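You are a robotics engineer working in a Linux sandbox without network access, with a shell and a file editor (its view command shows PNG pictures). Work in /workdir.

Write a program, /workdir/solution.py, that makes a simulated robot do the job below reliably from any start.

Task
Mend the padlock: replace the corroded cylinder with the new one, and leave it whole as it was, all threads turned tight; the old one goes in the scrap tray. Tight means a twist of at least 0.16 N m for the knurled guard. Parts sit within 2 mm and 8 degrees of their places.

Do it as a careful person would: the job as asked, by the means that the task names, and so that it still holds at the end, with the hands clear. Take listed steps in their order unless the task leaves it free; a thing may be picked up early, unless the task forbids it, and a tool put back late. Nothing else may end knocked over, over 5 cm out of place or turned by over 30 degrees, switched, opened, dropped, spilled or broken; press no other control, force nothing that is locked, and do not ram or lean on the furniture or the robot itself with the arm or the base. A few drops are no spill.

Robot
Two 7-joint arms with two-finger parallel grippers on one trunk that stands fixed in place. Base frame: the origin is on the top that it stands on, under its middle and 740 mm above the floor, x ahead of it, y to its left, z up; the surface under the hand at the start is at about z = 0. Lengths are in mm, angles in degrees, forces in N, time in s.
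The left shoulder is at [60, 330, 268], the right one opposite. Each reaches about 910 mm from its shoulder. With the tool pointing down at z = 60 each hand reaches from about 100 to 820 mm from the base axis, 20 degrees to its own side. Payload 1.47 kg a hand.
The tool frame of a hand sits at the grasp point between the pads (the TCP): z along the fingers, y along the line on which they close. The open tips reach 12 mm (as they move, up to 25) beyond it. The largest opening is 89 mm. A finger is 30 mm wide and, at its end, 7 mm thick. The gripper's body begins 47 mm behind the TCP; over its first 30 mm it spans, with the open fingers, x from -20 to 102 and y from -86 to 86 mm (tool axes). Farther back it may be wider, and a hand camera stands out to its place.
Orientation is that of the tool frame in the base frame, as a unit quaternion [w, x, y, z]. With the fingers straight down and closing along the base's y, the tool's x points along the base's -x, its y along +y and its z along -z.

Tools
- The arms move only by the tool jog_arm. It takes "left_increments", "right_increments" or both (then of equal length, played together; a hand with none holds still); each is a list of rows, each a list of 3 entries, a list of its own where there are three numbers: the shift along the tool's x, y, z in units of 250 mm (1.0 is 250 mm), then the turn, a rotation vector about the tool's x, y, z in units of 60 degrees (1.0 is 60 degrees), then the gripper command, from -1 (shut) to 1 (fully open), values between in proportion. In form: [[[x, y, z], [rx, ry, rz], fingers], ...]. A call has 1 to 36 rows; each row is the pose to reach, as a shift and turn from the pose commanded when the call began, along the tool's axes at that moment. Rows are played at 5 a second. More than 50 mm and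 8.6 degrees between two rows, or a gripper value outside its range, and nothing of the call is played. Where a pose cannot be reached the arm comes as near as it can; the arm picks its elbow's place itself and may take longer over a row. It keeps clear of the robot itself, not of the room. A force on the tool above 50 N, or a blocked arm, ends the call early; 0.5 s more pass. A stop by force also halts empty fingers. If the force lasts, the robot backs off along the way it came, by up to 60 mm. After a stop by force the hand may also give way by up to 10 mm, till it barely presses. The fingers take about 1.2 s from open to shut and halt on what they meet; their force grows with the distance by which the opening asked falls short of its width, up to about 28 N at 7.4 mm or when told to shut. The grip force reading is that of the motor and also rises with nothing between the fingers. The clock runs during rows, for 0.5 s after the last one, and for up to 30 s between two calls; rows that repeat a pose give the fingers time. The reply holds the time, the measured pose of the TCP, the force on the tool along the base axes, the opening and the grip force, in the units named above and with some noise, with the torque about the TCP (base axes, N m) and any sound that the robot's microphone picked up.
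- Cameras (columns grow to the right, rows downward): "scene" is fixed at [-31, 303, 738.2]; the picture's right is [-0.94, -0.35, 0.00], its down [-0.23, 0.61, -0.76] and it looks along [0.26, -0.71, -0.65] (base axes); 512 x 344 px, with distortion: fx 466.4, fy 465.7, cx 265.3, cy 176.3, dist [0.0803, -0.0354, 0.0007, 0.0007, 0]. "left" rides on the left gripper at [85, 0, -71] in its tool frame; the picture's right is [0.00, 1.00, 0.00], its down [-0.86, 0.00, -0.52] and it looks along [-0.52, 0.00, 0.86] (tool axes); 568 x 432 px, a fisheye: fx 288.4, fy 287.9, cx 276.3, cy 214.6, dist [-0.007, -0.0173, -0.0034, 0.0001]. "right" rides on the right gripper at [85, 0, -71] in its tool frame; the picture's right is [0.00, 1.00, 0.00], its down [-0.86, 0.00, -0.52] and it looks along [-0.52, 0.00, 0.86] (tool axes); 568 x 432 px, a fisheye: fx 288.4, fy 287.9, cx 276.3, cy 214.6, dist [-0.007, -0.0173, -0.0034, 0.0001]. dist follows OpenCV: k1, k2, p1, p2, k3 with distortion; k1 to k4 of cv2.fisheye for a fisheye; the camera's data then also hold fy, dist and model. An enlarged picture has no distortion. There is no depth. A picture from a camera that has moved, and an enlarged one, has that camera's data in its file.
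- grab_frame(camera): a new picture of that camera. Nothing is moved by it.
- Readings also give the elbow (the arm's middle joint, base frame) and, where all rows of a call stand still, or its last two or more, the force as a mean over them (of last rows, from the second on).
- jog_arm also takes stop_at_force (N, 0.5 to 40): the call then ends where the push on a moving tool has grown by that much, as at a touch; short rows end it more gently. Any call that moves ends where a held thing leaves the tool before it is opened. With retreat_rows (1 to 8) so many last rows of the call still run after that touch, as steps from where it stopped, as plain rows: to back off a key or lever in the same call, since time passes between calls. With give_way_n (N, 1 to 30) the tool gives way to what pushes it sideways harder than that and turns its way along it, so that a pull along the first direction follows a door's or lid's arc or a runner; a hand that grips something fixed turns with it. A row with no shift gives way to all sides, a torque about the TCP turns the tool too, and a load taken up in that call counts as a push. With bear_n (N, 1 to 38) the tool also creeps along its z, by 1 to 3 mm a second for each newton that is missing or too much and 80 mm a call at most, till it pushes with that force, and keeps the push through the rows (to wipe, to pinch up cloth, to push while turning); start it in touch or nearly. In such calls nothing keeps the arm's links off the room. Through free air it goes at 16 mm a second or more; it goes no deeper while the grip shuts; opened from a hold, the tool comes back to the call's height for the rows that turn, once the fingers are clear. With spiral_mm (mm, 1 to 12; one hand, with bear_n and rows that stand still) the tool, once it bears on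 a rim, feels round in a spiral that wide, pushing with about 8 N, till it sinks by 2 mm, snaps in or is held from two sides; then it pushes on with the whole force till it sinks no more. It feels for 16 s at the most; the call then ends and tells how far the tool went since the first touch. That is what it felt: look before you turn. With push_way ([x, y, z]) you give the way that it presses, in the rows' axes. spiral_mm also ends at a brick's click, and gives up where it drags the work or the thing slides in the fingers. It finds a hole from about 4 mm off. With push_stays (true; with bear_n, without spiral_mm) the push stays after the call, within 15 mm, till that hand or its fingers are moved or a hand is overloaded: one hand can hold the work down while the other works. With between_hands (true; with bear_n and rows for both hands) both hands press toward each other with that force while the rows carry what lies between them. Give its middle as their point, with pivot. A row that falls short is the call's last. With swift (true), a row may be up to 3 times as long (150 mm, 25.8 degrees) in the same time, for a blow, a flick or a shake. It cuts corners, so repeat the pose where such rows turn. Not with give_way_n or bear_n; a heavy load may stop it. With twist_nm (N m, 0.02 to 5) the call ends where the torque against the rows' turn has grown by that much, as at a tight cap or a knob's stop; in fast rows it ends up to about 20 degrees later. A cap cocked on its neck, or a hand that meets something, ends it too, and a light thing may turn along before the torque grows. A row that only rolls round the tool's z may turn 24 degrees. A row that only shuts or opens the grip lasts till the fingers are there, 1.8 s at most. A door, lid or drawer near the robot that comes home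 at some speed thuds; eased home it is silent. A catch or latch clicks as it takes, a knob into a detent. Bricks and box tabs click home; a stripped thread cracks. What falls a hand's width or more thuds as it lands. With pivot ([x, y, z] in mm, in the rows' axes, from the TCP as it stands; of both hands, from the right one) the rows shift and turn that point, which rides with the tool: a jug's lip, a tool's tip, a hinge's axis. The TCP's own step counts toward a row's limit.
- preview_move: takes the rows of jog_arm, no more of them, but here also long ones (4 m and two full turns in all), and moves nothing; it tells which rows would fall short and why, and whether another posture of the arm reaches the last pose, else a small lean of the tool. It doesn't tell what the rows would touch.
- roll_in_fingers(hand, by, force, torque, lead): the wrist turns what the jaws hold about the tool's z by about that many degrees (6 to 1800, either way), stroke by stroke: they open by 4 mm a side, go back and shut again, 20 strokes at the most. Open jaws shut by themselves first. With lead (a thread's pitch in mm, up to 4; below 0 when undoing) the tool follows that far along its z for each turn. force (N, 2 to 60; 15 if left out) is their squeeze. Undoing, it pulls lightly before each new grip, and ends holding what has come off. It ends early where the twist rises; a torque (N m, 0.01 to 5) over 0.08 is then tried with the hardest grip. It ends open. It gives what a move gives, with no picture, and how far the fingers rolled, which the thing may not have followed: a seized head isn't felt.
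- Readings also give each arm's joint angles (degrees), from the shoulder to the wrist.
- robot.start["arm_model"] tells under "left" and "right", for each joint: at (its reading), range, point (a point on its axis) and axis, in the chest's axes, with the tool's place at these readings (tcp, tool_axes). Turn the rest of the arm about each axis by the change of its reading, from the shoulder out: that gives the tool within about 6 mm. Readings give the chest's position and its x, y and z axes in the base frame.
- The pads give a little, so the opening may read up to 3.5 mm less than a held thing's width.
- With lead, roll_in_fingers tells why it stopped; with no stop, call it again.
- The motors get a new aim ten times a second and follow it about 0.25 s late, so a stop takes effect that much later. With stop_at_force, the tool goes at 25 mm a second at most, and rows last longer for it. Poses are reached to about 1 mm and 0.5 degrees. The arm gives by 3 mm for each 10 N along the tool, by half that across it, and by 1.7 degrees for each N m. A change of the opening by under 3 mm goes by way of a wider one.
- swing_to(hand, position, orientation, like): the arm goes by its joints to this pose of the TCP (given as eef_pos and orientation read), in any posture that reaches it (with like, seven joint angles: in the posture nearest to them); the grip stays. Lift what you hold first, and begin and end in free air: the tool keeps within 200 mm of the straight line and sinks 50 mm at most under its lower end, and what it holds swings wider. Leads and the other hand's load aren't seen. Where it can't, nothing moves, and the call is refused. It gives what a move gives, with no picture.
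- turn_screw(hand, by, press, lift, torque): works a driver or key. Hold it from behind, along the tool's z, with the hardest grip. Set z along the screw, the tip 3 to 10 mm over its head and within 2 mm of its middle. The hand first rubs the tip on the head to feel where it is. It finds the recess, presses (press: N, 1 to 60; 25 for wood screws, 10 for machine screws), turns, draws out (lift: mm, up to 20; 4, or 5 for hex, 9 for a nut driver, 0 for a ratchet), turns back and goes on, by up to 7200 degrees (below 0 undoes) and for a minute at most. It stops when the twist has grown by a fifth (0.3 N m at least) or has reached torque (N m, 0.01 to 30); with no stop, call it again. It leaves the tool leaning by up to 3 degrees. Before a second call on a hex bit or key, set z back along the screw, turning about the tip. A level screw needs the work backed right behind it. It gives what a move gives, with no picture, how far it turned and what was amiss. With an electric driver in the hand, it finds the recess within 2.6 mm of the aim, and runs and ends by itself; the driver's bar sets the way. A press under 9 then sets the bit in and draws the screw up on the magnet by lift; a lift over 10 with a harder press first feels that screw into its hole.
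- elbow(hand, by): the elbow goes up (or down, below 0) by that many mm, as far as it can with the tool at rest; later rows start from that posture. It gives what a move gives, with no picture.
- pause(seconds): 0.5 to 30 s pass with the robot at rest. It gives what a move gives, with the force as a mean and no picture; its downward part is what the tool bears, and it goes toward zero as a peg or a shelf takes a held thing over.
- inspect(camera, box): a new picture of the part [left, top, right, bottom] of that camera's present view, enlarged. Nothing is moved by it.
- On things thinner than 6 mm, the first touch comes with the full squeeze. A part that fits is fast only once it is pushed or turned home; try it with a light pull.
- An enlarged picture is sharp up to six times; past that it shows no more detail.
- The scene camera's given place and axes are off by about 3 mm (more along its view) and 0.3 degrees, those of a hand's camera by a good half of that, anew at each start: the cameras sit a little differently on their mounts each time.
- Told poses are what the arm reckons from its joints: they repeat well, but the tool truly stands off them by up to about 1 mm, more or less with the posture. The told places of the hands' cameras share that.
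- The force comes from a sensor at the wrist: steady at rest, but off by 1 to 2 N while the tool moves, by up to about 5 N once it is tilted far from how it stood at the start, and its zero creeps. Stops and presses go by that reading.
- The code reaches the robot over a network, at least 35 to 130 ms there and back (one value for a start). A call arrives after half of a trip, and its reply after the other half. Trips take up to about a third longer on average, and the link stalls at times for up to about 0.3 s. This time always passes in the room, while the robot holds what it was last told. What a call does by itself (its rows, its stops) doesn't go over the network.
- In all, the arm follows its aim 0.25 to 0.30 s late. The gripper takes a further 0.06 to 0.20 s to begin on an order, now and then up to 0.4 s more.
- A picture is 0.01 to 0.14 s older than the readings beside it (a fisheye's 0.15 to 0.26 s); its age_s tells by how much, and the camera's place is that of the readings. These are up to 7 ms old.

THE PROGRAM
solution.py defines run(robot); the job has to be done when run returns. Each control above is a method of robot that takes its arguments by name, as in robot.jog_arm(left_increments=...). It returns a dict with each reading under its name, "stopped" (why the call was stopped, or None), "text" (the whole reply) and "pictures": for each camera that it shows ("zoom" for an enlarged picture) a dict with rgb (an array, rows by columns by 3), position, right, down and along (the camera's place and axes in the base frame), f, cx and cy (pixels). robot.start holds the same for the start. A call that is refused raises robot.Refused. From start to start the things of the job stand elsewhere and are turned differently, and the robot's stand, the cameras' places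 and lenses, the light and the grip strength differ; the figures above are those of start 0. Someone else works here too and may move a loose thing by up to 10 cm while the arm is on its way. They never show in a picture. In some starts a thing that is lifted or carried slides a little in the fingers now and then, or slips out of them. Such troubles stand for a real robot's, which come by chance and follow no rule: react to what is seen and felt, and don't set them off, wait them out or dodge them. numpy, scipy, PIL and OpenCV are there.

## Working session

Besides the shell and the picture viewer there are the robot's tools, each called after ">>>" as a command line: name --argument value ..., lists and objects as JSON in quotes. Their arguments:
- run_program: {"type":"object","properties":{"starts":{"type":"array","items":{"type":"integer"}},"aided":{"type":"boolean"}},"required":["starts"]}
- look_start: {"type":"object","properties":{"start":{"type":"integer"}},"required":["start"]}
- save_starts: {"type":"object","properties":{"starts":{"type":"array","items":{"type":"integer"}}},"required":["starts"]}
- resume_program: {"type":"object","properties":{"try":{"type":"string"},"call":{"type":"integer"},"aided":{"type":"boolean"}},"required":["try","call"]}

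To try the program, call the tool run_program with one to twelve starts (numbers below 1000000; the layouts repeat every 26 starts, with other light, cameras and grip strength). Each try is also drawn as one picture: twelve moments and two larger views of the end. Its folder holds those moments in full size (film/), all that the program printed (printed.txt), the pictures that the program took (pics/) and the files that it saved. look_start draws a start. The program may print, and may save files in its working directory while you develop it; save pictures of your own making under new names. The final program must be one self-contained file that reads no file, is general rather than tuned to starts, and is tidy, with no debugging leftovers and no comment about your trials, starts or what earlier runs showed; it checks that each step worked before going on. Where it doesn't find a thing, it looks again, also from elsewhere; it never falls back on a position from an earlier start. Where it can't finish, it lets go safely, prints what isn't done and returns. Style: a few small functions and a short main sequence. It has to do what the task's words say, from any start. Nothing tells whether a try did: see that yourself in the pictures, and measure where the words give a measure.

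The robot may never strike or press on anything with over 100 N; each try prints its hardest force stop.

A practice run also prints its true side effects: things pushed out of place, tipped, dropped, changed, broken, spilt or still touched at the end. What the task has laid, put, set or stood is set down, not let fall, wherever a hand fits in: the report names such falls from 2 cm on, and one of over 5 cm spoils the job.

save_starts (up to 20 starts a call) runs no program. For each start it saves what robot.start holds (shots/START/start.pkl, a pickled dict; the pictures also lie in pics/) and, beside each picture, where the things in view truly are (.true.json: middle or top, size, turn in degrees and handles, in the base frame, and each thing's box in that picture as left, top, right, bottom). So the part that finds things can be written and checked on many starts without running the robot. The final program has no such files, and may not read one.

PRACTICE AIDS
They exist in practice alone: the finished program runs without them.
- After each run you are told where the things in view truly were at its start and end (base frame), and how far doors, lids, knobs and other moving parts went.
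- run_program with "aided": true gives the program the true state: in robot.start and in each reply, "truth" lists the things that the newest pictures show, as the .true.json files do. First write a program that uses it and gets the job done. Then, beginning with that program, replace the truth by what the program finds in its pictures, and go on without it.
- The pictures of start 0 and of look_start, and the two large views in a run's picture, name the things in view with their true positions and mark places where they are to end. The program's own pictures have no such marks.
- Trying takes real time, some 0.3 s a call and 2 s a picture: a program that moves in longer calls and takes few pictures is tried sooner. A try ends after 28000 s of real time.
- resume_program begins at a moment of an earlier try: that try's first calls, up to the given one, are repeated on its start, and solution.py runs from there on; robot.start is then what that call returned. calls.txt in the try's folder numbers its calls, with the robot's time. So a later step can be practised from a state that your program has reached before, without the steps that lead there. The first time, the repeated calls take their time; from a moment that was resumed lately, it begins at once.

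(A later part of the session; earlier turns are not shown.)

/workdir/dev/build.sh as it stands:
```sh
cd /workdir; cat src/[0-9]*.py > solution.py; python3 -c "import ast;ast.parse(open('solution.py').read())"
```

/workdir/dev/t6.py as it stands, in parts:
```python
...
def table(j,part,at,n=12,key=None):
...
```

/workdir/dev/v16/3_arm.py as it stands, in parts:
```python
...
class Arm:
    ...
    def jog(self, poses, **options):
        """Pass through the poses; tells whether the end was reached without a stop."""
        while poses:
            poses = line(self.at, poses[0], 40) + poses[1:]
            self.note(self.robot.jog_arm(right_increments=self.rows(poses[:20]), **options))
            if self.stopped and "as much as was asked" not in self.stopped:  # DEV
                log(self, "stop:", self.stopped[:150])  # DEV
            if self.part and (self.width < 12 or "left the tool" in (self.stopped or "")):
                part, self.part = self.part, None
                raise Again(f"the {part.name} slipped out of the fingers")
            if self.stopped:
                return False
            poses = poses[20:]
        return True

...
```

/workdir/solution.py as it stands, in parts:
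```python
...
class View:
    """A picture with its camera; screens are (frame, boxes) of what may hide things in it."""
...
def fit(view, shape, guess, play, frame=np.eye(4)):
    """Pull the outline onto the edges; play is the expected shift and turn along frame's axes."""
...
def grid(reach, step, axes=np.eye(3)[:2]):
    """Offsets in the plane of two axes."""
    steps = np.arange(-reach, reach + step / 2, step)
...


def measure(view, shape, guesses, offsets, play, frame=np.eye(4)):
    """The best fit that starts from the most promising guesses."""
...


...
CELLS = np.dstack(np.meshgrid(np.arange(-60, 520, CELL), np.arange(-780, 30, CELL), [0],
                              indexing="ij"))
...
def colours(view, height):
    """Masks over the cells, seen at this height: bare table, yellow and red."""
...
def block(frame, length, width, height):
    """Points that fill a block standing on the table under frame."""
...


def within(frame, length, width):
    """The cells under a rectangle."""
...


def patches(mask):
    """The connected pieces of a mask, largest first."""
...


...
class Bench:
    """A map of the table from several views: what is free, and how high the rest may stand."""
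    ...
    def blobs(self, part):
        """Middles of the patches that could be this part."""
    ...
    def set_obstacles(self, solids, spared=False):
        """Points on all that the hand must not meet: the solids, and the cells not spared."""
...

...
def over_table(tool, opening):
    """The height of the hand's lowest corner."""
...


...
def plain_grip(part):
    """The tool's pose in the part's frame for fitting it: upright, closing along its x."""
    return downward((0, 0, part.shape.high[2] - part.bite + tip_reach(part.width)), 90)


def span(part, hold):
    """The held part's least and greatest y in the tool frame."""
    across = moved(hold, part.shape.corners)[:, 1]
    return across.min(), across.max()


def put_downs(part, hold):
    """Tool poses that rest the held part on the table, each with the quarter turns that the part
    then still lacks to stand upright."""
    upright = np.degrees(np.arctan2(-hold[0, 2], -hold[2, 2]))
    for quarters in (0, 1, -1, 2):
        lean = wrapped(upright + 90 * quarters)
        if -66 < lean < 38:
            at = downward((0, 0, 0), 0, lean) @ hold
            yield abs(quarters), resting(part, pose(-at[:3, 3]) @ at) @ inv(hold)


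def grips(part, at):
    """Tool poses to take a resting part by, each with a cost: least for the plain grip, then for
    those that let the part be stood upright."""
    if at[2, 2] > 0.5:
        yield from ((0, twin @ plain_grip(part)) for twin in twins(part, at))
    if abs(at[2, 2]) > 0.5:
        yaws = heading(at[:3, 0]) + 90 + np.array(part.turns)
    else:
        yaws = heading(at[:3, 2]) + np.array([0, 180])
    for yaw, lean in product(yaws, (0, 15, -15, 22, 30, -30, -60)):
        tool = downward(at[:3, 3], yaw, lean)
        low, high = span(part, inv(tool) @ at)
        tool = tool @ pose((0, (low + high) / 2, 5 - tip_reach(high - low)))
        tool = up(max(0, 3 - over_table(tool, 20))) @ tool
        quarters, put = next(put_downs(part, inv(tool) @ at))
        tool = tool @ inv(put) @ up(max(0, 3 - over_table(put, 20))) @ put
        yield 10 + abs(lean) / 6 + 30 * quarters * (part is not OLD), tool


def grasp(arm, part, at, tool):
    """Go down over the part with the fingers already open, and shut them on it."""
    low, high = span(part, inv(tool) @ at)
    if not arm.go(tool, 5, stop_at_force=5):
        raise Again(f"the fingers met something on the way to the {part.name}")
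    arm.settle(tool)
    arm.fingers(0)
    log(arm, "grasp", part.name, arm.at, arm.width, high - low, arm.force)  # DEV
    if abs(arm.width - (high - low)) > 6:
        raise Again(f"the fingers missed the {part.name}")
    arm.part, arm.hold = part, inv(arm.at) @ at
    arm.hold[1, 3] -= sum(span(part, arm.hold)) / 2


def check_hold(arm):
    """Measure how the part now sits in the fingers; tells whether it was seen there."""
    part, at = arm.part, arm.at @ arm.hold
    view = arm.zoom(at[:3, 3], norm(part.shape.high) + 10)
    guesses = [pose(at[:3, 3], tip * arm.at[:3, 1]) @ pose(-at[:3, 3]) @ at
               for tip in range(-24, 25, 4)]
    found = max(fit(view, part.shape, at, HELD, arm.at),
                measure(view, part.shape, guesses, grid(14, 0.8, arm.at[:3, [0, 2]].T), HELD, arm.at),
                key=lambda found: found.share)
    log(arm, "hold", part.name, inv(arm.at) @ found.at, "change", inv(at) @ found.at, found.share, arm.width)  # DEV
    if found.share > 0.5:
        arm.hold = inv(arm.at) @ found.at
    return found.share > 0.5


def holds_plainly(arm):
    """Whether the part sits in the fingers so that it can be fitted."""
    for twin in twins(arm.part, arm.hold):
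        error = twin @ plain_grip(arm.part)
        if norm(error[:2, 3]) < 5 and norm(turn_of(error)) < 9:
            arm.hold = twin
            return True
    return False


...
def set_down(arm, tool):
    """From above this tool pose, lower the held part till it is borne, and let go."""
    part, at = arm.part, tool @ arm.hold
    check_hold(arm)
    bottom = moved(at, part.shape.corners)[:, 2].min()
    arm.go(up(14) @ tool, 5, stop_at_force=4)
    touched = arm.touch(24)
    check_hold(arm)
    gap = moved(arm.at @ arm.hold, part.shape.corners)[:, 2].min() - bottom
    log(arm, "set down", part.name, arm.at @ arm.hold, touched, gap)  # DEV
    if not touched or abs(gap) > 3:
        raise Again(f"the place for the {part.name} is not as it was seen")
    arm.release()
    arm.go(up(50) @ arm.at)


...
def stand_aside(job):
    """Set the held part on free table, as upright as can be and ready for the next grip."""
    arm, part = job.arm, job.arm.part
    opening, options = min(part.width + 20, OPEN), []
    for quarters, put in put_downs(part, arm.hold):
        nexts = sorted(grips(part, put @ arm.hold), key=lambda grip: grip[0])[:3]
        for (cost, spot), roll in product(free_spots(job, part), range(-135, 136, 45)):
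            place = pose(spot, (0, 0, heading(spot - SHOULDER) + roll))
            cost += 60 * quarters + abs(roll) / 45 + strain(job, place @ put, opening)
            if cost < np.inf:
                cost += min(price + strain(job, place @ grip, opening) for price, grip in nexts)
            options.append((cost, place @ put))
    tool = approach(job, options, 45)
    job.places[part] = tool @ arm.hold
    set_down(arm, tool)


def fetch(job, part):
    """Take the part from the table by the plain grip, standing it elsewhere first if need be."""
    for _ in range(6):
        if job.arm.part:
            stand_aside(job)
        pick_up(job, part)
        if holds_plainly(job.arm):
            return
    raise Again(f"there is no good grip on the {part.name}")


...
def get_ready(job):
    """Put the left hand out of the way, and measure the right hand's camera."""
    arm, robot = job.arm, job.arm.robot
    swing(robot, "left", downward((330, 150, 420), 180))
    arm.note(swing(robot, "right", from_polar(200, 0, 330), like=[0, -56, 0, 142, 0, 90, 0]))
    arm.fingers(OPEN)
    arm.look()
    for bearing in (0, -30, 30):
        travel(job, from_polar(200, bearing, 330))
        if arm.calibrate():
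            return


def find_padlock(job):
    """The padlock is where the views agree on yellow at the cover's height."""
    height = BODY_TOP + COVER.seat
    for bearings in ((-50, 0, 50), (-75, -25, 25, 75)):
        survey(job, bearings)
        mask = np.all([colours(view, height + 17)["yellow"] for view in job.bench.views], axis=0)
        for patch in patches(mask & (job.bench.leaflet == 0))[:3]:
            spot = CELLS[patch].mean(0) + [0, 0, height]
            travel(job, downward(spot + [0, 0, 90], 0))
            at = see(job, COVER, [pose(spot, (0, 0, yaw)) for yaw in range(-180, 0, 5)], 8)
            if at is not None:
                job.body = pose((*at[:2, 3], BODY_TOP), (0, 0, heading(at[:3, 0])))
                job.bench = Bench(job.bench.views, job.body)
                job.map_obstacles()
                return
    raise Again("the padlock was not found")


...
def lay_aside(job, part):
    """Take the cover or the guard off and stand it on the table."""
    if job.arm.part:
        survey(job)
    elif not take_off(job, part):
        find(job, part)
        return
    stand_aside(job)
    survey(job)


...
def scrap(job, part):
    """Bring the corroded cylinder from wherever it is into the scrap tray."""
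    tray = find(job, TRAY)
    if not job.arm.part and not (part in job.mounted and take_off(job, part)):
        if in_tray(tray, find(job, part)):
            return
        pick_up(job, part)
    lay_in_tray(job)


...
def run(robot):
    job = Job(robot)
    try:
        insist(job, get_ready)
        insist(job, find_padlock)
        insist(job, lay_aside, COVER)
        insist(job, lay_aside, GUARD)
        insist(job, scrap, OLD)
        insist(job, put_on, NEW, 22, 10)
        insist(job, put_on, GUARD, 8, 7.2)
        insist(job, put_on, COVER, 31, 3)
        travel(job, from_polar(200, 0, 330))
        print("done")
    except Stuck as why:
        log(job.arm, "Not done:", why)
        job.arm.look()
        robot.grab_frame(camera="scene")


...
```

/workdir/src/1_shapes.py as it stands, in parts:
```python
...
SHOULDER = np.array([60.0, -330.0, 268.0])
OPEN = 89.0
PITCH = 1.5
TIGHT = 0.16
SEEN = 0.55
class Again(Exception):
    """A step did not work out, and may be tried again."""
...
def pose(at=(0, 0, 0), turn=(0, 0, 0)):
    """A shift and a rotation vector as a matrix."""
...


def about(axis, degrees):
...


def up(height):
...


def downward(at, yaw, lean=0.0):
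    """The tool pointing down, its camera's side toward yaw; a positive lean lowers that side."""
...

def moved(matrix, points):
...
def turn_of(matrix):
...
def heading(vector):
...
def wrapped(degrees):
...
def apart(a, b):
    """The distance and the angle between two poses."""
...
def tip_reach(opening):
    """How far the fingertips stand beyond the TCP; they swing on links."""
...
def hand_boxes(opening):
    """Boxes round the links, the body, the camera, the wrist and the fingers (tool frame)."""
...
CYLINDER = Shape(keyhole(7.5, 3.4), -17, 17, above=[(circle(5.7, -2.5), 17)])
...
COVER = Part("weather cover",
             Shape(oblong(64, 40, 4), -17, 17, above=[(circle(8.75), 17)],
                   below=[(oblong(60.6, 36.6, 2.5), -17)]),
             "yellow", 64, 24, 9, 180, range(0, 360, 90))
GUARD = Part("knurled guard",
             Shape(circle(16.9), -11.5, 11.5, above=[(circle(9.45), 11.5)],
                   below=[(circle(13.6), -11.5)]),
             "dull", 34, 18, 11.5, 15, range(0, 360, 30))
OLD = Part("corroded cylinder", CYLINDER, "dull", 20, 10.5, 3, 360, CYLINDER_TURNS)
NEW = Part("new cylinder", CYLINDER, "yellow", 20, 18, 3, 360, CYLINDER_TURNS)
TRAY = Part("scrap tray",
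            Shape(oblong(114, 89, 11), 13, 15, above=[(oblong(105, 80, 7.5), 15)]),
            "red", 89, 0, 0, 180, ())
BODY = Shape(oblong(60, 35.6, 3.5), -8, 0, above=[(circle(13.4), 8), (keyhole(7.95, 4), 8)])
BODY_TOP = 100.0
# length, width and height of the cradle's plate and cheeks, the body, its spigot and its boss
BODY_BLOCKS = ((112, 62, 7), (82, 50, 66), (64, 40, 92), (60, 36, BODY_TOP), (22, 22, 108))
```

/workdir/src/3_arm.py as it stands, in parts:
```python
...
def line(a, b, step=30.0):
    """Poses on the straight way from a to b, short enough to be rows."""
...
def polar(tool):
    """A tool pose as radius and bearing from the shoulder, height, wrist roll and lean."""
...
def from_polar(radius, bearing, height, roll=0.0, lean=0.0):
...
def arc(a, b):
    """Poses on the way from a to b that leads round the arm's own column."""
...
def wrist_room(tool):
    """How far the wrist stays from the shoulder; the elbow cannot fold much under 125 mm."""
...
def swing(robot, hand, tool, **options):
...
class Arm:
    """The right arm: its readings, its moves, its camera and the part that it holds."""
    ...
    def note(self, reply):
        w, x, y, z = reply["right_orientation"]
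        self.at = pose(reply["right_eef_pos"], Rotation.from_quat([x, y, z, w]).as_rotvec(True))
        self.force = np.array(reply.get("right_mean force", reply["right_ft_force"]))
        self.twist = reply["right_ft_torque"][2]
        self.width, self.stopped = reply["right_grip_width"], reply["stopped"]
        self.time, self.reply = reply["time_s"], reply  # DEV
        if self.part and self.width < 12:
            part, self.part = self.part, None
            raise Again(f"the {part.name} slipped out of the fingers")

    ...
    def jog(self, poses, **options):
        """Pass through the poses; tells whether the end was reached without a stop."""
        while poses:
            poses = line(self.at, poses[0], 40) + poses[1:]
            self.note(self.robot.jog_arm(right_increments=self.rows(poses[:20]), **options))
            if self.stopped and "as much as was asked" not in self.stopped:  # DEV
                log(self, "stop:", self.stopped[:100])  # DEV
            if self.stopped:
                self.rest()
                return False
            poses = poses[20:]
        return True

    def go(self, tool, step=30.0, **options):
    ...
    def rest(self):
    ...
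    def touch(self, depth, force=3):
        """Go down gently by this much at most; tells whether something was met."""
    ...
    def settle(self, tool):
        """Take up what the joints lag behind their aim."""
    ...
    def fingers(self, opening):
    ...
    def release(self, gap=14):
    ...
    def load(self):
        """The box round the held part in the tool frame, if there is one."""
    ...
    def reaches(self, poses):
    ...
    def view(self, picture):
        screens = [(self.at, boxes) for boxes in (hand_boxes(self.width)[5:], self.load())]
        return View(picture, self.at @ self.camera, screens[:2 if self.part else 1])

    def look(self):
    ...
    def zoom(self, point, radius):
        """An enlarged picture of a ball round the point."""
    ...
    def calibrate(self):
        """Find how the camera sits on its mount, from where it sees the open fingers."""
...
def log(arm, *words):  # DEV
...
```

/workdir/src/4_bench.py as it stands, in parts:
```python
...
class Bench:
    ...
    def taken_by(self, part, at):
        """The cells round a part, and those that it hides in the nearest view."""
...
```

```bash
cd /workdir && python3 - <<'E'
def sub(path, old, new, count=1):
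    s=open(path).read()
    assert s.count(old)>=1, (path, old)
    open(path,'w').write(s.replace(old,new) if count==0 else s.replace(old,new,count))
p='src/3_arm.py'
sub(p,'''        if self.part and self.width < 12:''','''        if self.part and (self.width < 12 or "left the tool" in (self.stopped or "")):''')
sub(p,'''                self.rest()
                return False''','''                return False''')
sub(p,'''        screens = [(self.at, boxes) for boxes in (hand_boxes(self.width)[5:], self.load())]
        return View(picture, self.at @ self.camera, screens[:2 if self.part else 1])
''','''        screens = [(self.at, hand_boxes(self.width)[5:])]
        return View(picture, self.at @ self.camera,
                    screens + [(self.at, [box]) for box in self.load()])
''')
E
cat > src/5_moves.py <<'E'
# ---------------------------------------------------------------- getting about and finding

# the shifts and turns by which a pose may differ from its guess
RESTING = [3, 3, 0.4, 0.15, 0.15, 8]
SEATED = [2, 2, 0.4, 0.3, 0.3, 2]
HELD = [2, 0.3, 2, 0.5, 4, 3]
SURVEYS = ((-50, 0, 50), (-85, -25, 25, 80))


class Job:
    """What is known so far: the table's map, the padlock, what is on it and where the rest is."""

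    def __init__(self, robot):
        self.arm = Arm(robot)
        self.bench = self.body = self.stroke_ends = None
        self.places, self.mounted = {}, [OLD, GUARD, COVER]

    def seat(self, part):
        return self.body @ up(part.seat)

    def map_obstacles(self, spared=False):
        solids = [block(pose(SHOULDER), 70, 70, 330), block(pose(SHOULDER), 100, 100, 20),
                  block(pose(POLE), 110, 110, 450)]
        if self.body is not None:
            solids += [block(self.body, *size) for size in BODY_BLOCKS]
            solids += [moved(self.seat(part), part.shape.corners) for part in self.mounted]
        self.bench.set_obstacles(solids, spared)


def route(job, goal, beyond=()):
    """The lowest clear way to the goal, if the arm can go it and on to the poses beyond."""
    arm = job.arm
    low = min(arm.at[2, 3], goal[2, 3])
    for height in [low] + [z for z in (115, 150, 185, 230, 280, 330) if z > low + 10]:
        start, end = (up(max(0, height - tool[2, 3])) @ tool for tool in (arm.at, goal))
        across = arc(start, end)
        if job.bench and any(job.bench.clearance(tool, arm.width, arm.load()) < 18
                             for tool in across):
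            continue
        way = line(arm.at, start) + across + line(end, goal)
        if arm.reaches(way + list(beyond)):
            return way
    return None


def travel(job, goal, way=None):
    arm, way = job.arm, way or route(job, goal)
    if not way:
        raise Again("there is no clear way for the arm")
    if arm.jog(way) and apart(arm.at, goal)[0] > 3:
        arm.go(goal)
    if apart(arm.at, goal)[0] > 3:
        log(arm, "short", arm.at, goal, arm.stopped)  # DEV
        raise Again("the arm did not get to its goal")


def strain(job, tool, opening):
    """How awkward a pose is for the hand and the arm; infinite where it will not do."""
    room, roll = wrist_room(tool), abs(polar(tool)[3])
    if room < 85 or roll > 170 or over_table(tool, opening) < 1.5:
        return np.inf
    clearance = min(job.bench.clearance(up(z) @ tool, opening) for z in (0, 25))
    if clearance < 4:
        return np.inf
    return max(0, 16 - clearance) * 1.5 + max(0, 140 - room) / 5 + max(0, roll - 45) / 20


def approach(job, options, rise):
    """Go to hover over the cheapest of the (cost, tool pose) options that the arm can reach."""
    options = sorted((option for option in options if option[0] < np.inf), key=lambda o: o[0])
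    for cost, tool in options[:60]:
        way = route(job, up(rise) @ tool, [up(rise / 2) @ tool, tool])
        log(job.arm, "option", len(options), cost, tool, polar(tool), wrist_room(tool), bool(way))  # DEV
        if way:
            travel(job, up(rise) @ tool, way)
            return tool
    raise Again("there is no pose that the arm can reach")


def survey(job, bearings=SURVEYS[0]):
    """Map the table from above, from several sides."""
    arm, views = job.arm, []
    for bearing in sorted(bearings, reverse=bool(polar(arm.at)[1] > 0)):
        travel(job, from_polar(200, bearing, 330))
        views.append(arm.look())
    job.bench = Bench(views, job.body)
    job.map_obstacles()


def resting(part, at):
    """The pose, raised or lowered till the part just touches the table."""
    return up(-moved(at, part.shape.corners)[:, 2].min()) @ at


def stances(part, spot):
    """The ways in which the part can stand or lie at a spot, but for turning it end for end."""
    step, place = 12 if part.shape is CYLINDER else 6, pose((*spot[:2], 0))
    lying = [resting(part, about("x", 90) @ about("z", turn)) for turn in part.turns
             if turn < part.period]
    return ([place @ about("z", yaw) @ up(part.shape.high[2])
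             for yaw in range(0, part.period, step)]
            + [place @ about("z", yaw) @ at for at in lying for yaw in range(0, 180, step)])


def twins(part, at):
    """The poses that look the same as this one."""
    return [at @ about("z", yaw) for yaw in range(0, 360, part.period)]


def lies(at):
    return abs(at[2, 2]) < 0.5


def look_for(job, part, guesses, reach, play=RESTING):
    """Fit a resting part, either end up, to a picture taken from where the hand is."""
    view = job.arm.zoom(guesses[0][:3, 3], norm(part.shape.high) + reach)
    if job.body is not None:
        view.screens.append((job.body, BODY_SCREEN))
    found = measure(view, part.shape, guesses, grid(reach, 1.0), play)
    other = fit(view, part.shape, found.at @ about("x", 180), play)
    log(job.arm, "see", part.name, found.at, found.share, found.dots, "flipped", other.share, other.dots)  # DEV
    flipped = other.dots * (other.share - 0.35) > found.dots * (found.share - 0.35) + 3
    return other if flipped else found


def see(job, part, guesses, reach=6):
    """The pose of a part that has to be near the guesses."""
    found = look_for(job, part, guesses, reach)
    if found.share < SEEN:
        raise Again(f"the {part.name} is not where it was expected")
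    return found.at


def look_closer(job, part, at):
    """Look again from near by; at a lying part along its axis, to tell its top from its bottom."""
    bearing = polar(at)[1]
    yaws = heading(at[:3, 2]) + np.array([0, 180]) if lies(at) else bearing + np.array([0, 45, -45])
    views = [pose(at[:3, 3]) @ about("z", yaw) @ downward((60 * lies(at), 0, z), 0)
             for yaw in yaws for z in (130, 190, 270)]
    approach(job, [(strain(job, tool, OPEN) + tool[2, 3] / 20, tool) for tool in views], 0)
    return look_for(job, part, [at] + stances(part, at[:3, 3]), 6)


def find(job, part):
    """Look for a part on the table, nearest to its last place first."""
    for bearings in SURVEYS:
        survey(job, bearings)
        last = job.places.get(part, job.body)[:3, 3]
        for spot in sorted(job.bench.blobs(part), key=lambda spot: norm(spot - last))[:6]:
            radius, bearing = polar(pose(spot))[:2]
            travel(job, from_polar(np.clip(radius, 200, 260), np.clip(bearing, -95, 95), 280))
            found = look_for(job, part, stances(part, spot), 12)
            if found.share > 0.38 and (found.share < 0.62 or lies(found.at)):
                found = look_closer(job, part, found.at)
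            if found.share > SEEN:
                job.places[part] = found.at
                return found.at
    raise Again(f"the {part.name} was not found")


E
cat > src/6_steps.py <<'E'
# ---------------------------------------------------------------- taking and setting down

def plain_grip(part):
    """The tool's pose in the part's frame for fitting it: upright, closing along its x."""
    return downward((0, 0, part.shape.high[2] - part.bite + tip_reach(part.width)), 90)


def span(part, hold):
    """The held part's least and greatest y in the tool frame."""
    across = moved(hold, part.shape.corners)[:, 1]
    return across.min(), across.max()


def put_downs(part, hold):
    """Tool poses that rest the held part on the table, each with the quarter turns that the part
    then still lacks to stand upright."""
    upright = np.degrees(np.arctan2(-hold[0, 2], -hold[2, 2]))
    for quarters in (0, 1, -1, 2):
        lean = wrapped(upright + 90 * quarters)
        if -66 < lean < 38:
            at = downward((0, 0, 0), 0, lean) @ hold
            yield abs(quarters), resting(part, pose(-at[:3, 3]) @ at) @ inv(hold)


def deep_grips(part, at):
    """Tool poses to take a resting part by, each with a cost: least for the plain grip, then for
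    those that let the part be stood upright."""
    if at[2, 2] > 0.5:
        yield from ((0, twin @ plain_grip(part)) for twin in twins(part, at))
    if lies(at):
        yaws = heading(at[:3, 2]) + np.array([0, 180])
    else:
        yaws = heading(at[:3, 0]) + 90 + np.array(part.turns)
    for yaw, lean in product(yaws, (0, 8, -8, 15, -15, 22, 30, -30, -45, -60)):
        tool = downward(at[:3, 3], yaw, lean)
        low, high = span(part, inv(tool) @ at)
        tool = tool @ pose((0, (low + high) / 2, 5 - tip_reach(high - low)))
        tool = up(max(0, 3 - over_table(tool, 20))) @ tool
        quarters, put = min(put_downs(part, inv(tool) @ at), key=lambda option: option[0])
        tool = tool @ inv(put) @ up(max(0, 3 - over_table(put, 20))) @ put
        yield 10 + abs(lean) / 6 + 30 * quarters * (part is not OLD), tool


def grips(part, at):
    """The deep grips, and for tight places the same higher up on a part that is tall enough."""
    options = list(deep_grips(part, at))
    if at[2, 3] > 14:
        options += [(cost + 8, up(7) @ tool) for cost, tool in options]
    return options


def grasp(arm, part, at, tool):
    """Go down over the part with the fingers already open, and shut them on it."""
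    low, high = span(part, inv(tool) @ at)
    if not arm.go(tool, 5, stop_at_force=5):
        raise Again(f"the fingers met something on the way to the {part.name}")
    arm.settle(tool)
    arm.fingers(0)
    log(arm, "grasp", part.name, arm.at, arm.width, high - low, arm.force, arm.reply["right_grasp_force"])  # DEV
    if abs(arm.width - (high - low)) > 6 or arm.width < 12:
        raise Again(f"the fingers missed the {part.name}")
    arm.part, arm.hold = part, inv(arm.at) @ at
    arm.hold[1, 3] -= sum(span(part, arm.hold)) / 2


def check_hold(arm):
    """Measure how the part now sits in the fingers; tells whether it was seen there."""
    part = arm.part
    view = arm.zoom(moved(arm.at, arm.hold[:3, 3]), norm(part.shape.high) + 10)
    del view.screens[1:]
    middle = pose(arm.hold[:3, 3])
    guesses = [arm.at @ middle @ about("y", tip) @ inv(middle) @ arm.hold
               for tip in sorted(range(-24, 25, 4), key=abs)]
    found = measure(view, part.shape, guesses, grid(14, 0.8, arm.at[:3, [0, 2]].T), HELD, arm.at)
    log(arm, "hold", part.name, inv(arm.at) @ found.at, "change", inv(guesses[0]) @ found.at, found.share, arm.width)  # DEV
    if found.share > SEEN:
        arm.hold = inv(arm.at) @ found.at
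    return found.share > SEEN


def holds_plainly(arm):
    """Whether the part sits in the fingers so that it can be fitted."""
    for twin in twins(arm.part, arm.hold):
        error = twin @ plain_grip(arm.part)
        if norm(error[:2, 3]) < 5 and norm(turn_of(error)) < 9:
            arm.hold = twin
            return True
    return False


def pick_up(job, part, at):
    """Take the part from the table, after a last look from just above it."""
    arm = job.arm
    arm.fingers(part.width + 20)
    job.map_obstacles(job.bench.taken_by(part, at))
    for _ in range(4):
        tool = approach(job, [(cost + strain(job, tool, arm.opening), tool)
                              for cost, tool in grips(part, at)], 50)
        seen = see(job, part, [at] + stances(part, at[:3, 3]))
        at, planned = min(twins(part, seen), key=lambda twin: apart(twin, at)[1]), at
        if apart(at, planned)[1] < 12:
            tool = min((grip for _, grip in grips(part, at)),
                       key=lambda grip: sum(apart(pose((planned - at)[:3, 3]) @ grip, tool)))
            arm.go(up(45) @ tool)
            grasp(arm, part, at, tool)
            arm.go(up(40) @ arm.at)
            check_hold(arm)
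            return
    raise Again(f"it is not clear how the {part.name} rests")


def set_down(arm, tool):
    """From above this tool pose, lower the held part till it is borne, and let go."""
    part, at = arm.part, tool @ arm.hold
    check_hold(arm)
    if apart(at @ inv(arm.hold), tool)[1] > 6:
        raise Again(f"the {part.name} has tipped in the fingers")
    arm.go(up(12) @ at @ inv(arm.hold), 5, stop_at_force=4)
    touched = arm.touch(22)
    check_hold(arm)
    lowest, floor = (moved(place, part.shape.corners)[:, 2].min()
                     for place in (arm.at @ arm.hold, at))
    log(arm, "set down", part.name, arm.at @ arm.hold, touched, lowest - floor)  # DEV
    if not touched or abs(lowest - floor) > 3.5:
        raise Again(f"the place for the {part.name} is not as it was seen")
    arm.release()
    arm.go(up(50) @ arm.at)


def free_spots(job, part):
    """Spots on the table with room for the part and the hand, best first, each with its cost;
    the way to the new cylinder is kept open."""
    bench = job.bench
    costs = norm(CELLS - job.body[:3, 3], axis=2) / 20 - np.minimum(bench.room, 80) / 3
    for spot in bench.blobs(NEW) if part is not NEW else ():
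        costs += np.maximum(200 - norm(CELLS - spot, axis=2), 0) / 8
    radius = norm(CELLS[..., :2] - SHOULDER[:2], axis=2)
    costs[(bench.room < part.width / 2 + 18) | (radius < 205)] = np.inf
    spots = zip(costs[::8, ::8].flat, CELLS[::8, ::8].reshape(-1, 3))
    return sorted(spots, key=lambda spot: spot[0])[:60]


def stand_aside(job):
    """Set the held part on free table, as upright as can be and ready for the next grip."""
    arm, part = job.arm, job.arm.part
    opening, options = min(part.width + 20, OPEN), []
    for quarters, put in put_downs(part, arm.hold):
        nexts = sorted(deep_grips(part, put @ arm.hold), key=lambda grip: grip[0])[:2]
        for (cost, spot), roll in product(free_spots(job, part), range(-135, 136, 45)):
            place = pose(spot, (0, 0, heading(spot - SHOULDER) + roll))
            cost += 60 * quarters + abs(roll) / 45 + strain(job, place @ put, opening)
            if cost < np.inf:
                cost += min(40, *(price + strain(job, place @ grip, opening)
                                  for price, grip in nexts))
            options.append((cost, place @ put))
    tool = approach(job, options, 45)
    job.places[part] = tool @ arm.hold
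    set_down(arm, tool)


def fetch(job, part):
    """Take the part from the table by the plain grip, standing it elsewhere first if need be."""
    if job.arm.part:
        survey(job)
    for _ in range(6):
        if job.arm.part:
            stand_aside(job)
        pick_up(job, part, find(job, part))
        if holds_plainly(job.arm):
            return
    raise Again(f"there is no good grip on the {part.name}")


E
cat > src/7_padlock.py <<'E'
# ---------------------------------------------------------------- work on the padlock

STROKE = 80.0
LEAD = PITCH * STROKE / 360
GIVE = 0.06


def see_seated(job, part):
    """Hover over the padlock and measure the part on it; None if it is not there."""
    job.arm.fingers(part.width + 20)
    for roll in (0, 25, -25):
        travel(job, job.seat(part) @ up(45) @ about("z", roll) @ plain_grip(part))
        found = look_for(job, part, [up(rise) @ job.seat(part) for rise in (0, 3, 6)], 3, SEATED)
        if found.share > SEEN and found.at[2, 2] > 0:
            return pose(found.at[:3, 3], (0, 0, heading(job.body[:3, 0])))
    return None


def see_body(job):
    """Measure the padlock's top, past the held part and what is mounted."""
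    view = job.arm.zoom(job.body[:3, 3], 42)
    view.screens += [(job.seat(part), [[part.shape.low, part.shape.high]]) for part in job.mounted]
    found = measure(view, BODY, [job.body], grid(2, 0.5), [1, 1, 0.3, 0.15, 0.15, 1.5])
    log(job.arm, "body", found.at, found.share, found.dots)  # DEV
    if found.share > SEEN:
        job.body = pose((*found.at[:2, 3], BODY_TOP), (0, 0, heading(found.at[:3, 0])))


def stroke(arm, ends, rises, opening, **options):
    """Grip the guard at one end and turn it to the other, at these heights over its seat. Each
    end gives way to the sideways push that it meets. Tells whether the turn was free."""
    arm.go(up(rises[0]) @ ends[0])
    force, twist = arm.force, arm.twist
    arm.fingers(opening)
    ends[0][:2, 3] += GIVE * (arm.force - force)[:2]
    first = arm.force - force  # DEV
    free = arm.go(up(rises[1]) @ ends[1], **options)
    if free:
        ends[1][:2, 3] += GIVE * (arm.force - force)[:2]
    log(arm, "stroke", rises[1], arm.at, first, arm.force - force, arm.twist - twist, arm.width, free)  # DEV
    return free and arm.twist - twist < 0.08


def comes_free(arm, unloaded):
    """Whether what the fingers hold follows a light pull."""
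    before = arm.at
    for _ in range(10):
        arm.jog([up(0.8) @ arm.at] * 3)
        log(arm, "pull", arm.at[2, 3] - before[2, 3], arm.force[2] - unloaded)  # DEV
        if unloaded - arm.force[2] > 2:
            break
        if (arm.at - before)[2, 3] > 2.2:
            return True
    arm.go(before)
    return False


def unscrew(job, at):
    """Undo the guard stroke by stroke, and end holding it."""
    arm, seat = job.arm, up((job.seat(GUARD) - at)[2, 3]) @ at
    ends = job.stroke_ends = [seat @ about("z", side * STROKE / 2) @ plain_grip(GUARD)
                              for side in (-1, 1)]
    rise, unloaded = max(0, (at - seat)[2, 3] - 1), arm.force[2]
    arm.go(up(45) @ ends[0])
    if not arm.go(up(rise) @ ends[0], 5, stop_at_force=8):
        raise Again("the fingers met something on the way to the knurled guard")
    for _ in range(30):
        stroke(arm, ends, (rise, rise + LEAD), 0)
        rise = min(rise + LEAD, 6.5)
        if rise > 4.5 and comes_free(arm, unloaded):
            arm.part, arm.hold = GUARD, inv(plain_grip(GUARD))
            return
        arm.fingers(GUARD.width + 8)
        unloaded = arm.force[2]
    raise Again("the knurled guard does not come off its thread")


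def draw_off(arm):
    """Lift the held part straight off the padlock."""
    part, clear = arm.part, up(34) @ arm.at
    if not any(arm.go(clear, 3, stop_at_force=8) for _ in range(4)):
        arm.release()
        raise Again(f"the {part.name} does not come off")
    arm.go(up(20) @ arm.at)
    check_hold(arm)


def take_off(job, part):
    """Take the part off the padlock, or else find it on the table; tells whether it is held."""
    at = see_seated(job, part) if part in job.mounted else None
    if at is None:
        find(job, part)
    else:
        if part is GUARD:
            unscrew(job, at)
        else:
            grasp(job.arm, part, at, at @ plain_grip(part))
        draw_off(job.arm)
    job.mounted = [other for other in job.mounted if other is not part]
    job.map_obstacles()
    return at is not None


def mount(job, entry, entered):
    """Lower the held part onto the padlock and let go; it first meets the padlock at entry mm
    over its seat, and is on once it is under entered."""
    arm, part = job.arm, job.arm.part
    for _ in range(3):
        travel(job, up(entry + 45) @ job.seat(part) @ inv(arm.hold))
        see_body(job)
        for gap in (18, 3):
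            if not (check_hold(arm) and holds_plainly(arm)):
                raise Again(f"the {part.name} has shifted in the fingers")
            goal = job.seat(part) @ inv(arm.hold)
            arm.go(up(entry + gap) @ goal, 5, stop_at_force=4)
        arm.settle(up(entry + 3) @ goal)
        for _ in range(3):
            arm.touch((arm.at - goal)[2, 3] + 3)
            log(arm, "mount", part.name, (arm.at - goal)[:3, 3], arm.force)  # DEV
            if (arm.at - goal)[2, 3] > entered:
                arm.jog([arm.at] * 3, bear_n=5, spiral_mm=3)
                log(arm, "spiral", part.name, (arm.at - goal)[:3, 3], arm.force)  # DEV
            if (arm.at - goal)[2, 3] < entered:
                job.mounted.append(part)
                arm.release(10)
                job.map_obstacles()
                return
        arm.go(up(entry + 45) @ goal)
    raise Again(f"the {part.name} does not go on")


def press_home(job, part):
    """Press on the mounted part with the shut fingertips; gives how high it then stands."""
    arm = job.arm
    top = job.seat(part) @ downward((0, 0, part.shape.high[2] + tip_reach(0)), 90)
    arm.go(up(45) @ arm.at)
    arm.fingers(0)
    travel(job, up(32) @ top)
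    arm.touch(36, 6)
    height = (arm.at - top)[2, 3]
    log(arm, "pressed", part.name, height, arm.force)  # DEV
    arm.go(up(20) @ arm.at)
    return height


def lower_over_guard(job, tool):
    job.arm.fingers(GUARD.width + 10)
    if not job.arm.go(tool, 5, stop_at_force=8):
        raise Again("the fingers met something on the way to the knurled guard")


def screw_on(job, rise):
    """Run the guard down its thread with a light grip, stroke by stroke, till it resists."""
    arm, ends = job.arm, job.stroke_ends[::-1]
    lower_over_guard(job, up(rise) @ ends[0])
    for _ in range(30):
        rises = rise, max(rise - LEAD, 0)
        free, rise = stroke(arm, ends, rises, GUARD.width - 4, twist_nm=0.08), rises[1]
        arm.fingers(GUARD.width + 8)
        if not free:
            break


def tighten(job):
    """Turn the guard with the hardest grip, a degree at a time; gives the twist that it took."""
    arm, twists = job.arm, [0, 0]
    lower_over_guard(job, job.stroke_ends[1] @ about("z", 10))
    unloaded = arm.twist
    arm.fingers(0)
    while len(twists) < 55 and np.mean(twists[-3:]) < TIGHT + 0.09:
        arm.jog([arm.at @ about("z", 1.0)] * 3)
        twists.append(arm.twist - unloaded)
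    log(arm, "tighten", arm.at, arm.force, (100 * np.array(twists)).round().astype(int))  # DEV
    arm.fingers(GUARD.width + 8)
    arm.go(up(45) @ arm.at)
    return np.mean(twists[-3:])


E
cat > src/8_main.py <<'E'
# ---------------------------------------------------------------- the steps

def get_ready(job):
    """Put the left hand out of the way, and measure the right hand's camera."""
    arm, robot = job.arm, job.arm.robot
    swing(robot, "left", downward((330, 150, 420), 180))
    arm.note(swing(robot, "right", from_polar(200, 0, 330), like=[0, -56, 0, 142, 0, 90, 0]))
    arm.fingers(OPEN)
    for bearing in (0, -30, 30):
        travel(job, from_polar(200, bearing, 330))
        if arm.calibrate():
            return


def find_padlock(job):
    """The padlock is where the views agree on yellow at the height of the cover's top."""
    height = BODY_TOP + COVER.seat
    for bearings in SURVEYS:
        survey(job, bearings)
        mask = np.all([colours(view, height + 17)["yellow"] for view in job.bench.views], axis=0)
        for patch in patches(mask & ~job.bench.beyond)[:3]:
            spot = CELLS[patch].mean(0) + [0, 0, height]
            travel(job, downward(spot + [0, 0, 90], 0))
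            guesses = [pose(spot, (0, 0, yaw)) for yaw in range(-180, 0, 5)]
            found = look_for(job, COVER, guesses, 16)
            if found.share > SEEN and found.at[2, 2] > 0:
                job.body = pose((*found.at[:2, 3], BODY_TOP), (0, 0, heading(found.at[:3, 0])))
                job.bench = Bench(job.bench.views, job.body)
                job.map_obstacles()
                return
    raise Again("the padlock was not found")


def lay_aside(job, part):
    """Take the cover or the guard off and stand it on the table."""
    survey(job)
    if job.arm.part or take_off(job, part):
        stand_aside(job)


def in_tray(tray, at):
    return (abs(moved(inv(tray), at[:3, 3])) < [52, 40, 15]).all()


def tray_options(job, tray):
    """Tool poses that rest the held cylinder on the tray's floor, each with its cost."""
    hold = job.arm.hold
    _, put = min(put_downs(OLD, hold), key=lambda option: abs(polar(option[1])[4]))
    for x, y, roll, lean in product((0, -22, 22), (0, -12, 12), (0, -45, 45), (0, 15, 30)):
        spot = moved(tray, (x, y, -11))
        at = pose(spot, (0, 0, heading(spot - SHOULDER) + roll)) @ about("y", lean) @ put @ hold
        tool = up(4) @ resting(OLD, at) @ inv(hold)
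        yield strain(job, tool, OLD.width + 14) + lean / 2 + norm([x, y]) / 10, tool


def scrap(job):
    """Bring the corroded cylinder from wherever it is into the scrap tray."""
    arm, tray = job.arm, find(job, TRAY)
    if not (arm.part or take_off(job, OLD)):
        if in_tray(tray, job.places[OLD]):
            return
        pick_up(job, OLD, job.places[OLD])
    job.map_obstacles(within(tray, 136, 111))
    job.bench.obstacles = np.vstack([job.bench.obstacles, moved(tray, TRAY.shape.top[0][::3])])
    tool = approach(job, tray_options(job, tray), 50)
    see(job, TRAY, [tray], 4)
    job.places[OLD] = tool @ arm.hold
    set_down(arm, tool)
    if not in_tray(see(job, TRAY, [tray]), see(job, OLD, [job.places[OLD]])):
        raise Again("the corroded cylinder is not in the tray")


def put_on(job, part, entry, entered):
    """Fit the part to the padlock and check that it sits; if not, it comes off for a new try."""
    if part not in job.mounted:
        fetch(job, part)
        mount(job, entry, entered)
        if part is GUARD:
            screw_on(job, 5.5)
    for _ in range(3):
        height = press_home(job, part)
        if abs(height) < 1.6 and see_seated(job, part) is not None:
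            return
        if part is GUARD and 0 < height < 7:
            screw_on(job, height)
    take_off(job, part)
    raise Again(f"the {part.name} did not sit in its place")


def make_tight(job):
    travel(job, up(45) @ job.stroke_ends[1])
    if tighten(job) < TIGHT + 0.025:
        raise Again("the knurled guard is not tight yet")


def retreat(job):
    """Set down what is still held, and take the hand away."""
    if job.arm.part:
        survey(job)
        stand_aside(job)
    travel(job, from_polar(200, 0, 330))


def insist(job, step, *arguments):
    """Do a step; where it does not work out, get clear and go at it again. Tells if it is done."""
    arm = job.arm
    for attempt in range(8):
        try:
            if attempt and not arm.part:
                arm.fingers(max(arm.opening, arm.width + 14))
            if attempt and arm.at[2, 3] < 260:
                arm.go(up(40) @ arm.at)
            step(job, *arguments)
            return True
        except (Again, arm.robot.Refused) as trouble:
            print(f"Trouble: {trouble}.")
            log(arm, "TROUBLE", trouble)  # DEV
    return False


STEPS = (("get the arms ready", get_ready),
         ("find the padlock", find_padlock),
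         ("take the cover off", lay_aside, COVER),
         ("unscrew the guard", lay_aside, GUARD),
         ("put the corroded cylinder in the scrap tray", scrap),
         ("put the new cylinder in", put_on, NEW, 22, 10),
         ("screw the guard on", put_on, GUARD, 8, 7.2),
         ("tighten the guard", make_tight),
         ("put the cover on", put_on, COVER, 31, 3))


def run(robot):
    job, steps = Job(robot), list(STEPS)
    while steps and insist(job, *steps[0][1:]):
        steps.pop(0)
    insist(job, retreat)
    print("Not done: " + "; ".join(step[0] for step in steps) if steps else "The padlock is mended.")
E
python3 - <<'E'
def sub(path, old, new, count=1):
    s=open(path).read()
    assert s.count(old)>=1, (path, old)
    open(path,'w').write(s.replace(old,new) if count==0 else s.replace(old,new,count))
p='/workdir/src/1_shapes.py'
sub(p,'''OPEN = 89.0''','''POLE = np.array([-25.0, 0.0, 0.0])
OPEN = 89.0''')
sub(p,'''BODY_TOP = 100.0
''','''BODY_TOP = 100.0
BODY_SCREEN = (((-29, -17, -90), (29, 17, -1)), ((-11, -11, -1), (11, 11, 7)))
''')
E
sh dev/build.sh; wc -l solution.py
```

```text
1250 solution.py
```

```bash
cd /workdir && sed -i 's/way = line(arm.at, start) + across + line(end, goal)/way = line(arm.at, start) + [start] + across + [end] + line(end, goal)/' src/5_moves.py && sh dev/build.sh
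```

```text
(no output)
```

>>> run_program --starts '[8,11,9,19]'

```text
start 8: the program ran to its end; ended at 726 s after 492 calls; force stops 0; side effects: none; picture: runs/018_start8/film.png
truly, at the start (base frame, mm): new cylinder middle [250.0, -301.0, 17.0], turned -63.0 degrees; knurled guard middle [198.0, -310.0, 112.0], turned -90.0 degrees; weather cover middle [198.0, -310.0, 109.0], turned -90.0 degrees; corroded cylinder middle [198.0, -310.0, 103.0], turned -90.0 degrees; scrap top [184.0, -505.0, 4.0], turned -94.0 degrees; leaflet middle [407.0, -208.0, 133.0], turned -82.0 degrees; knurled nut middle [253.0, 55.0, 5.0], turned -90.0 degrees; padlock body middle [198.0, -310.0, 58.0], turned -90.0 degrees; scrap tray middle [184.0, -505.0, 15.0], turned -94.0 degrees; steel collar middle [248.0, 135.0, 4.0], turned -90.0 degrees; number dial middle [158.0, 70.0, 4.0], turned 10.0 degrees
truly, at the end (base frame, mm): new cylinder middle [198.0, -310.0, 103.0], turned -91.0 degrees; knurled guard middle [198.0, -310.0, 112.0], turned -122.0 degrees; weather cover middle [198.0, -310.0, 109.0], turned -91.0 degrees; corroded cylinder middle [184.0, -505.0, 21.0], turned 171.0 degrees; scrap top [184.0, -505.0, 4.0], turned -94.0 degrees; padlock body middle [198.0, -310.0, 58.0], turned -91.0 degrees; leaflet middle [407.0, -208.0, 133.0], turned -82.0 degrees; leaflet middle [447.0, 250.0, 133.0], turned -90.0 degrees; scrap tray middle [184.0, -505.0, 15.0], turned -94.0 degrees; steel collar middle [248.0, 135.0, 4.0], turned -90.0 degrees; knurled nut middle [253.0, 55.0, 5.0], turned -90.0 degrees
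The padlock is mended.

start 11: the program ran to its end; ended at 497 s after 344 calls; force stops 0; side effects: none; picture: runs/018_start11/film.png
truly, at the start (base frame, mm): new cylinder middle [108.0, -243.0, 17.0], turned 16.0 degrees; knurled guard middle [198.0, -260.0, 112.0], turned -90.0 degrees; weather cover middle [198.0, -260.0, 109.0], turned -90.0 degrees; corroded cylinder middle [198.0, -260.0, 103.0], turned -90.0 degrees; scrap top [254.0, -433.0, 4.0], turned -114.0 degrees; leaflet middle [468.0, -286.0, 133.0], turned -78.0 degrees; scrap tray middle [254.0, -433.0, 15.0], turned -114.0 degrees; knurled nut middle [253.0, 105.0, 5.0], turned -90.0 degrees; padlock body middle [198.0, -260.0, 58.0], turned -90.0 degrees; steel collar middle [248.0, 185.0, 4.0], turned -90.0 degrees; leaflet middle [447.0, 300.0, 133.0], turned -90.0 degrees; number dial middle [158.0, 120.0, 4.0], turned 10.0 degrees
truly, at the end (base frame, mm): new cylinder middle [108.0, -243.0, 17.0], turned 16.0 degrees; knurled guard middle [300.0, -300.0, 12.0], turned -86.0 degrees; weather cover middle [228.0, -83.0, 17.0], turned -34.0 degrees; corroded cylinder middle [256.0, -433.0, 21.0], turned -117.0 degrees; scrap top [254.0, -433.0, 4.0], turned -114.0 degrees; padlock body middle [198.0, -260.0, 58.0], turned -89.0 degrees; leaflet middle [468.0, -286.0, 133.0], turned -78.0 degrees; scrap tray middle [254.0, -433.0, 15.0], turned -114.0 degrees; leaflet middle [447.0, 300.0, 133.0], turned -90.0 degrees; knurled nut middle [253.0, 105.0, 5.0], turned -90.0 degrees; steel collar middle [248.0, 185.0, 4.0], turned -90.0 degrees
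Trouble: there is no pose that the arm can reach.
Trouble: there is no pose that the arm can reach.
Trouble: there is no pose that the arm can reach.
Trouble: there is no pose that the arm can reach.
Trouble: there is no pose that the arm can reach.
Trouble: there is no pose that the arm can reach.
Trouble: there is no pose that the arm can reach.
Trouble: there is no pose that the arm can reach.
Not done: put the new cylinder in; screw the guard on; tighten the guard; put the cover on

start 9: the program ran to its end; ended at 877 s after 625 calls; force stops 0; side effects: none; picture: runs/018_start9/film.png
truly, at the start (base frame, mm): new cylinder middle [116.0, -222.0, 17.0], turned -11.0 degrees; knurled guard middle [198.0, -360.0, 112.0], turned -90.0 degrees; weather cover middle [198.0, -360.0, 109.0], turned -90.0 degrees; corroded cylinder middle [198.0, -360.0, 103.0], turned -90.0 degrees; scrap top [122.0, -482.0, 4.0], turned -118.0 degrees; knurled nut middle [253.0, 5.0, 5.0], turned -90.0 degrees; leaflet middle [447.0, 200.0, 133.0], turned -90.0 degrees; steel collar middle [248.0, 85.0, 4.0], turned -90.0 degrees; number dial middle [158.0, 20.0, 4.0], turned 10.0 degrees; scrap tray middle [122.0, -482.0, 15.0], turned -118.0 degrees; leaflet middle [431.0, -380.0, 133.0], turned -90.0 degrees; number dial middle [158.0, 95.0, 4.0], turned 175.0 degrees; padlock body middle [198.0, -360.0, 58.0], turned -90.0 degrees; number dial middle [83.0, 10.0, 4.0], turned 80.0 degrees; number dial middle [83.0, 85.0, 4.0], turned -40.0 degrees
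truly, at the end (base frame, mm): new cylinder middle [198.0, -361.0, 103.0], turned -91.0 degrees; knurled guard middle [198.0, -360.0, 112.0], turned 163.0 degrees; weather cover middle [198.0, -360.0, 109.0], turned -90.0 degrees; corroded cylinder middle [120.0, -484.0, 21.0], turned 161.0 degrees; scrap top [122.0, -482.0, 4.0], turned -118.0 degrees; padlock body middle [198.0, -360.0, 58.0], turned -90.0 degrees; leaflet middle [431.0, -380.0, 133.0], turned -90.0 degrees; leaflet middle [447.0, 200.0, 133.0], turned -90.0 degrees; scrap tray middle [122.0, -482.0, 15.0], turned -118.0 degrees; steel collar middle [248.0, 85.0, 4.0], turned -90.0 degrees; knurled nut middle [253.0, 5.0, 5.0], turned -90.0 degrees; dial lock body middle [248.0, 377.0, 58.0], turned -90.0 degrees
Trouble: there is no pose that the arm can reach.
Trouble: there is no pose that the arm can reach.
Trouble: there is no pose that the arm can reach.
Trouble: there is no pose that the arm can reach.
Trouble: the knurled guard slipped out of the fingers.
The padlock is mended.

start 19: the program ran to its end; ended at 806 s after 547 calls; force stops 0; side effects: none; picture: runs/018_start19/film.png
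truly, at the start (base frame, mm): new cylinder middle [63.0, -205.0, 17.0], turned 80.0 degrees; knurled guard middle [198.0, -260.0, 112.0], turned -90.0 degrees; weather cover middle [198.0, -260.0, 109.0], turned -90.0 degrees; corroded cylinder middle [198.0, -260.0, 103.0], turned -90.0 degrees; scrap top [192.0, -436.0, 4.0], turned -103.0 degrees; padlock body middle [198.0, -260.0, 58.0], turned -90.0 degrees; scrap tray middle [192.0, -436.0, 15.0], turned -103.0 degrees; leaflet middle [382.0, -163.0, 133.0], turned -86.0 degrees; knurled nut middle [253.0, 105.0, 5.0], turned -90.0 degrees
truly, at the end (base frame, mm): new cylinder middle [198.0, -260.0, 103.0], turned -91.0 degrees; knurled guard middle [198.0, -260.0, 112.0], turned -116.0 degrees; weather cover middle [198.0, -260.0, 109.0], turned -91.0 degrees; corroded cylinder middle [193.0, -436.0, 21.0], turned -129.0 degrees; scrap top [192.0, -436.0, 4.0], turned -103.0 degrees; padlock body middle [198.0, -260.0, 58.0], turned -91.0 degrees; leaflet middle [383.0, -152.0, 133.0], turned -86.0 degrees; scrap tray middle [192.0, -436.0, 15.0], turned -103.0 degrees; leaflet middle [447.0, 300.0, 133.0], turned -90.0 degrees; knurled nut middle [253.0, 105.0, 5.0], turned -90.0 degrees; steel collar middle [248.0, 185.0, 4.0], turned -90.0 degrees
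Trouble: there is no clear way for the arm.
Trouble: there is no clear way for the arm.
Trouble: the fingers missed the knurled guard.
The padlock is mended.
```

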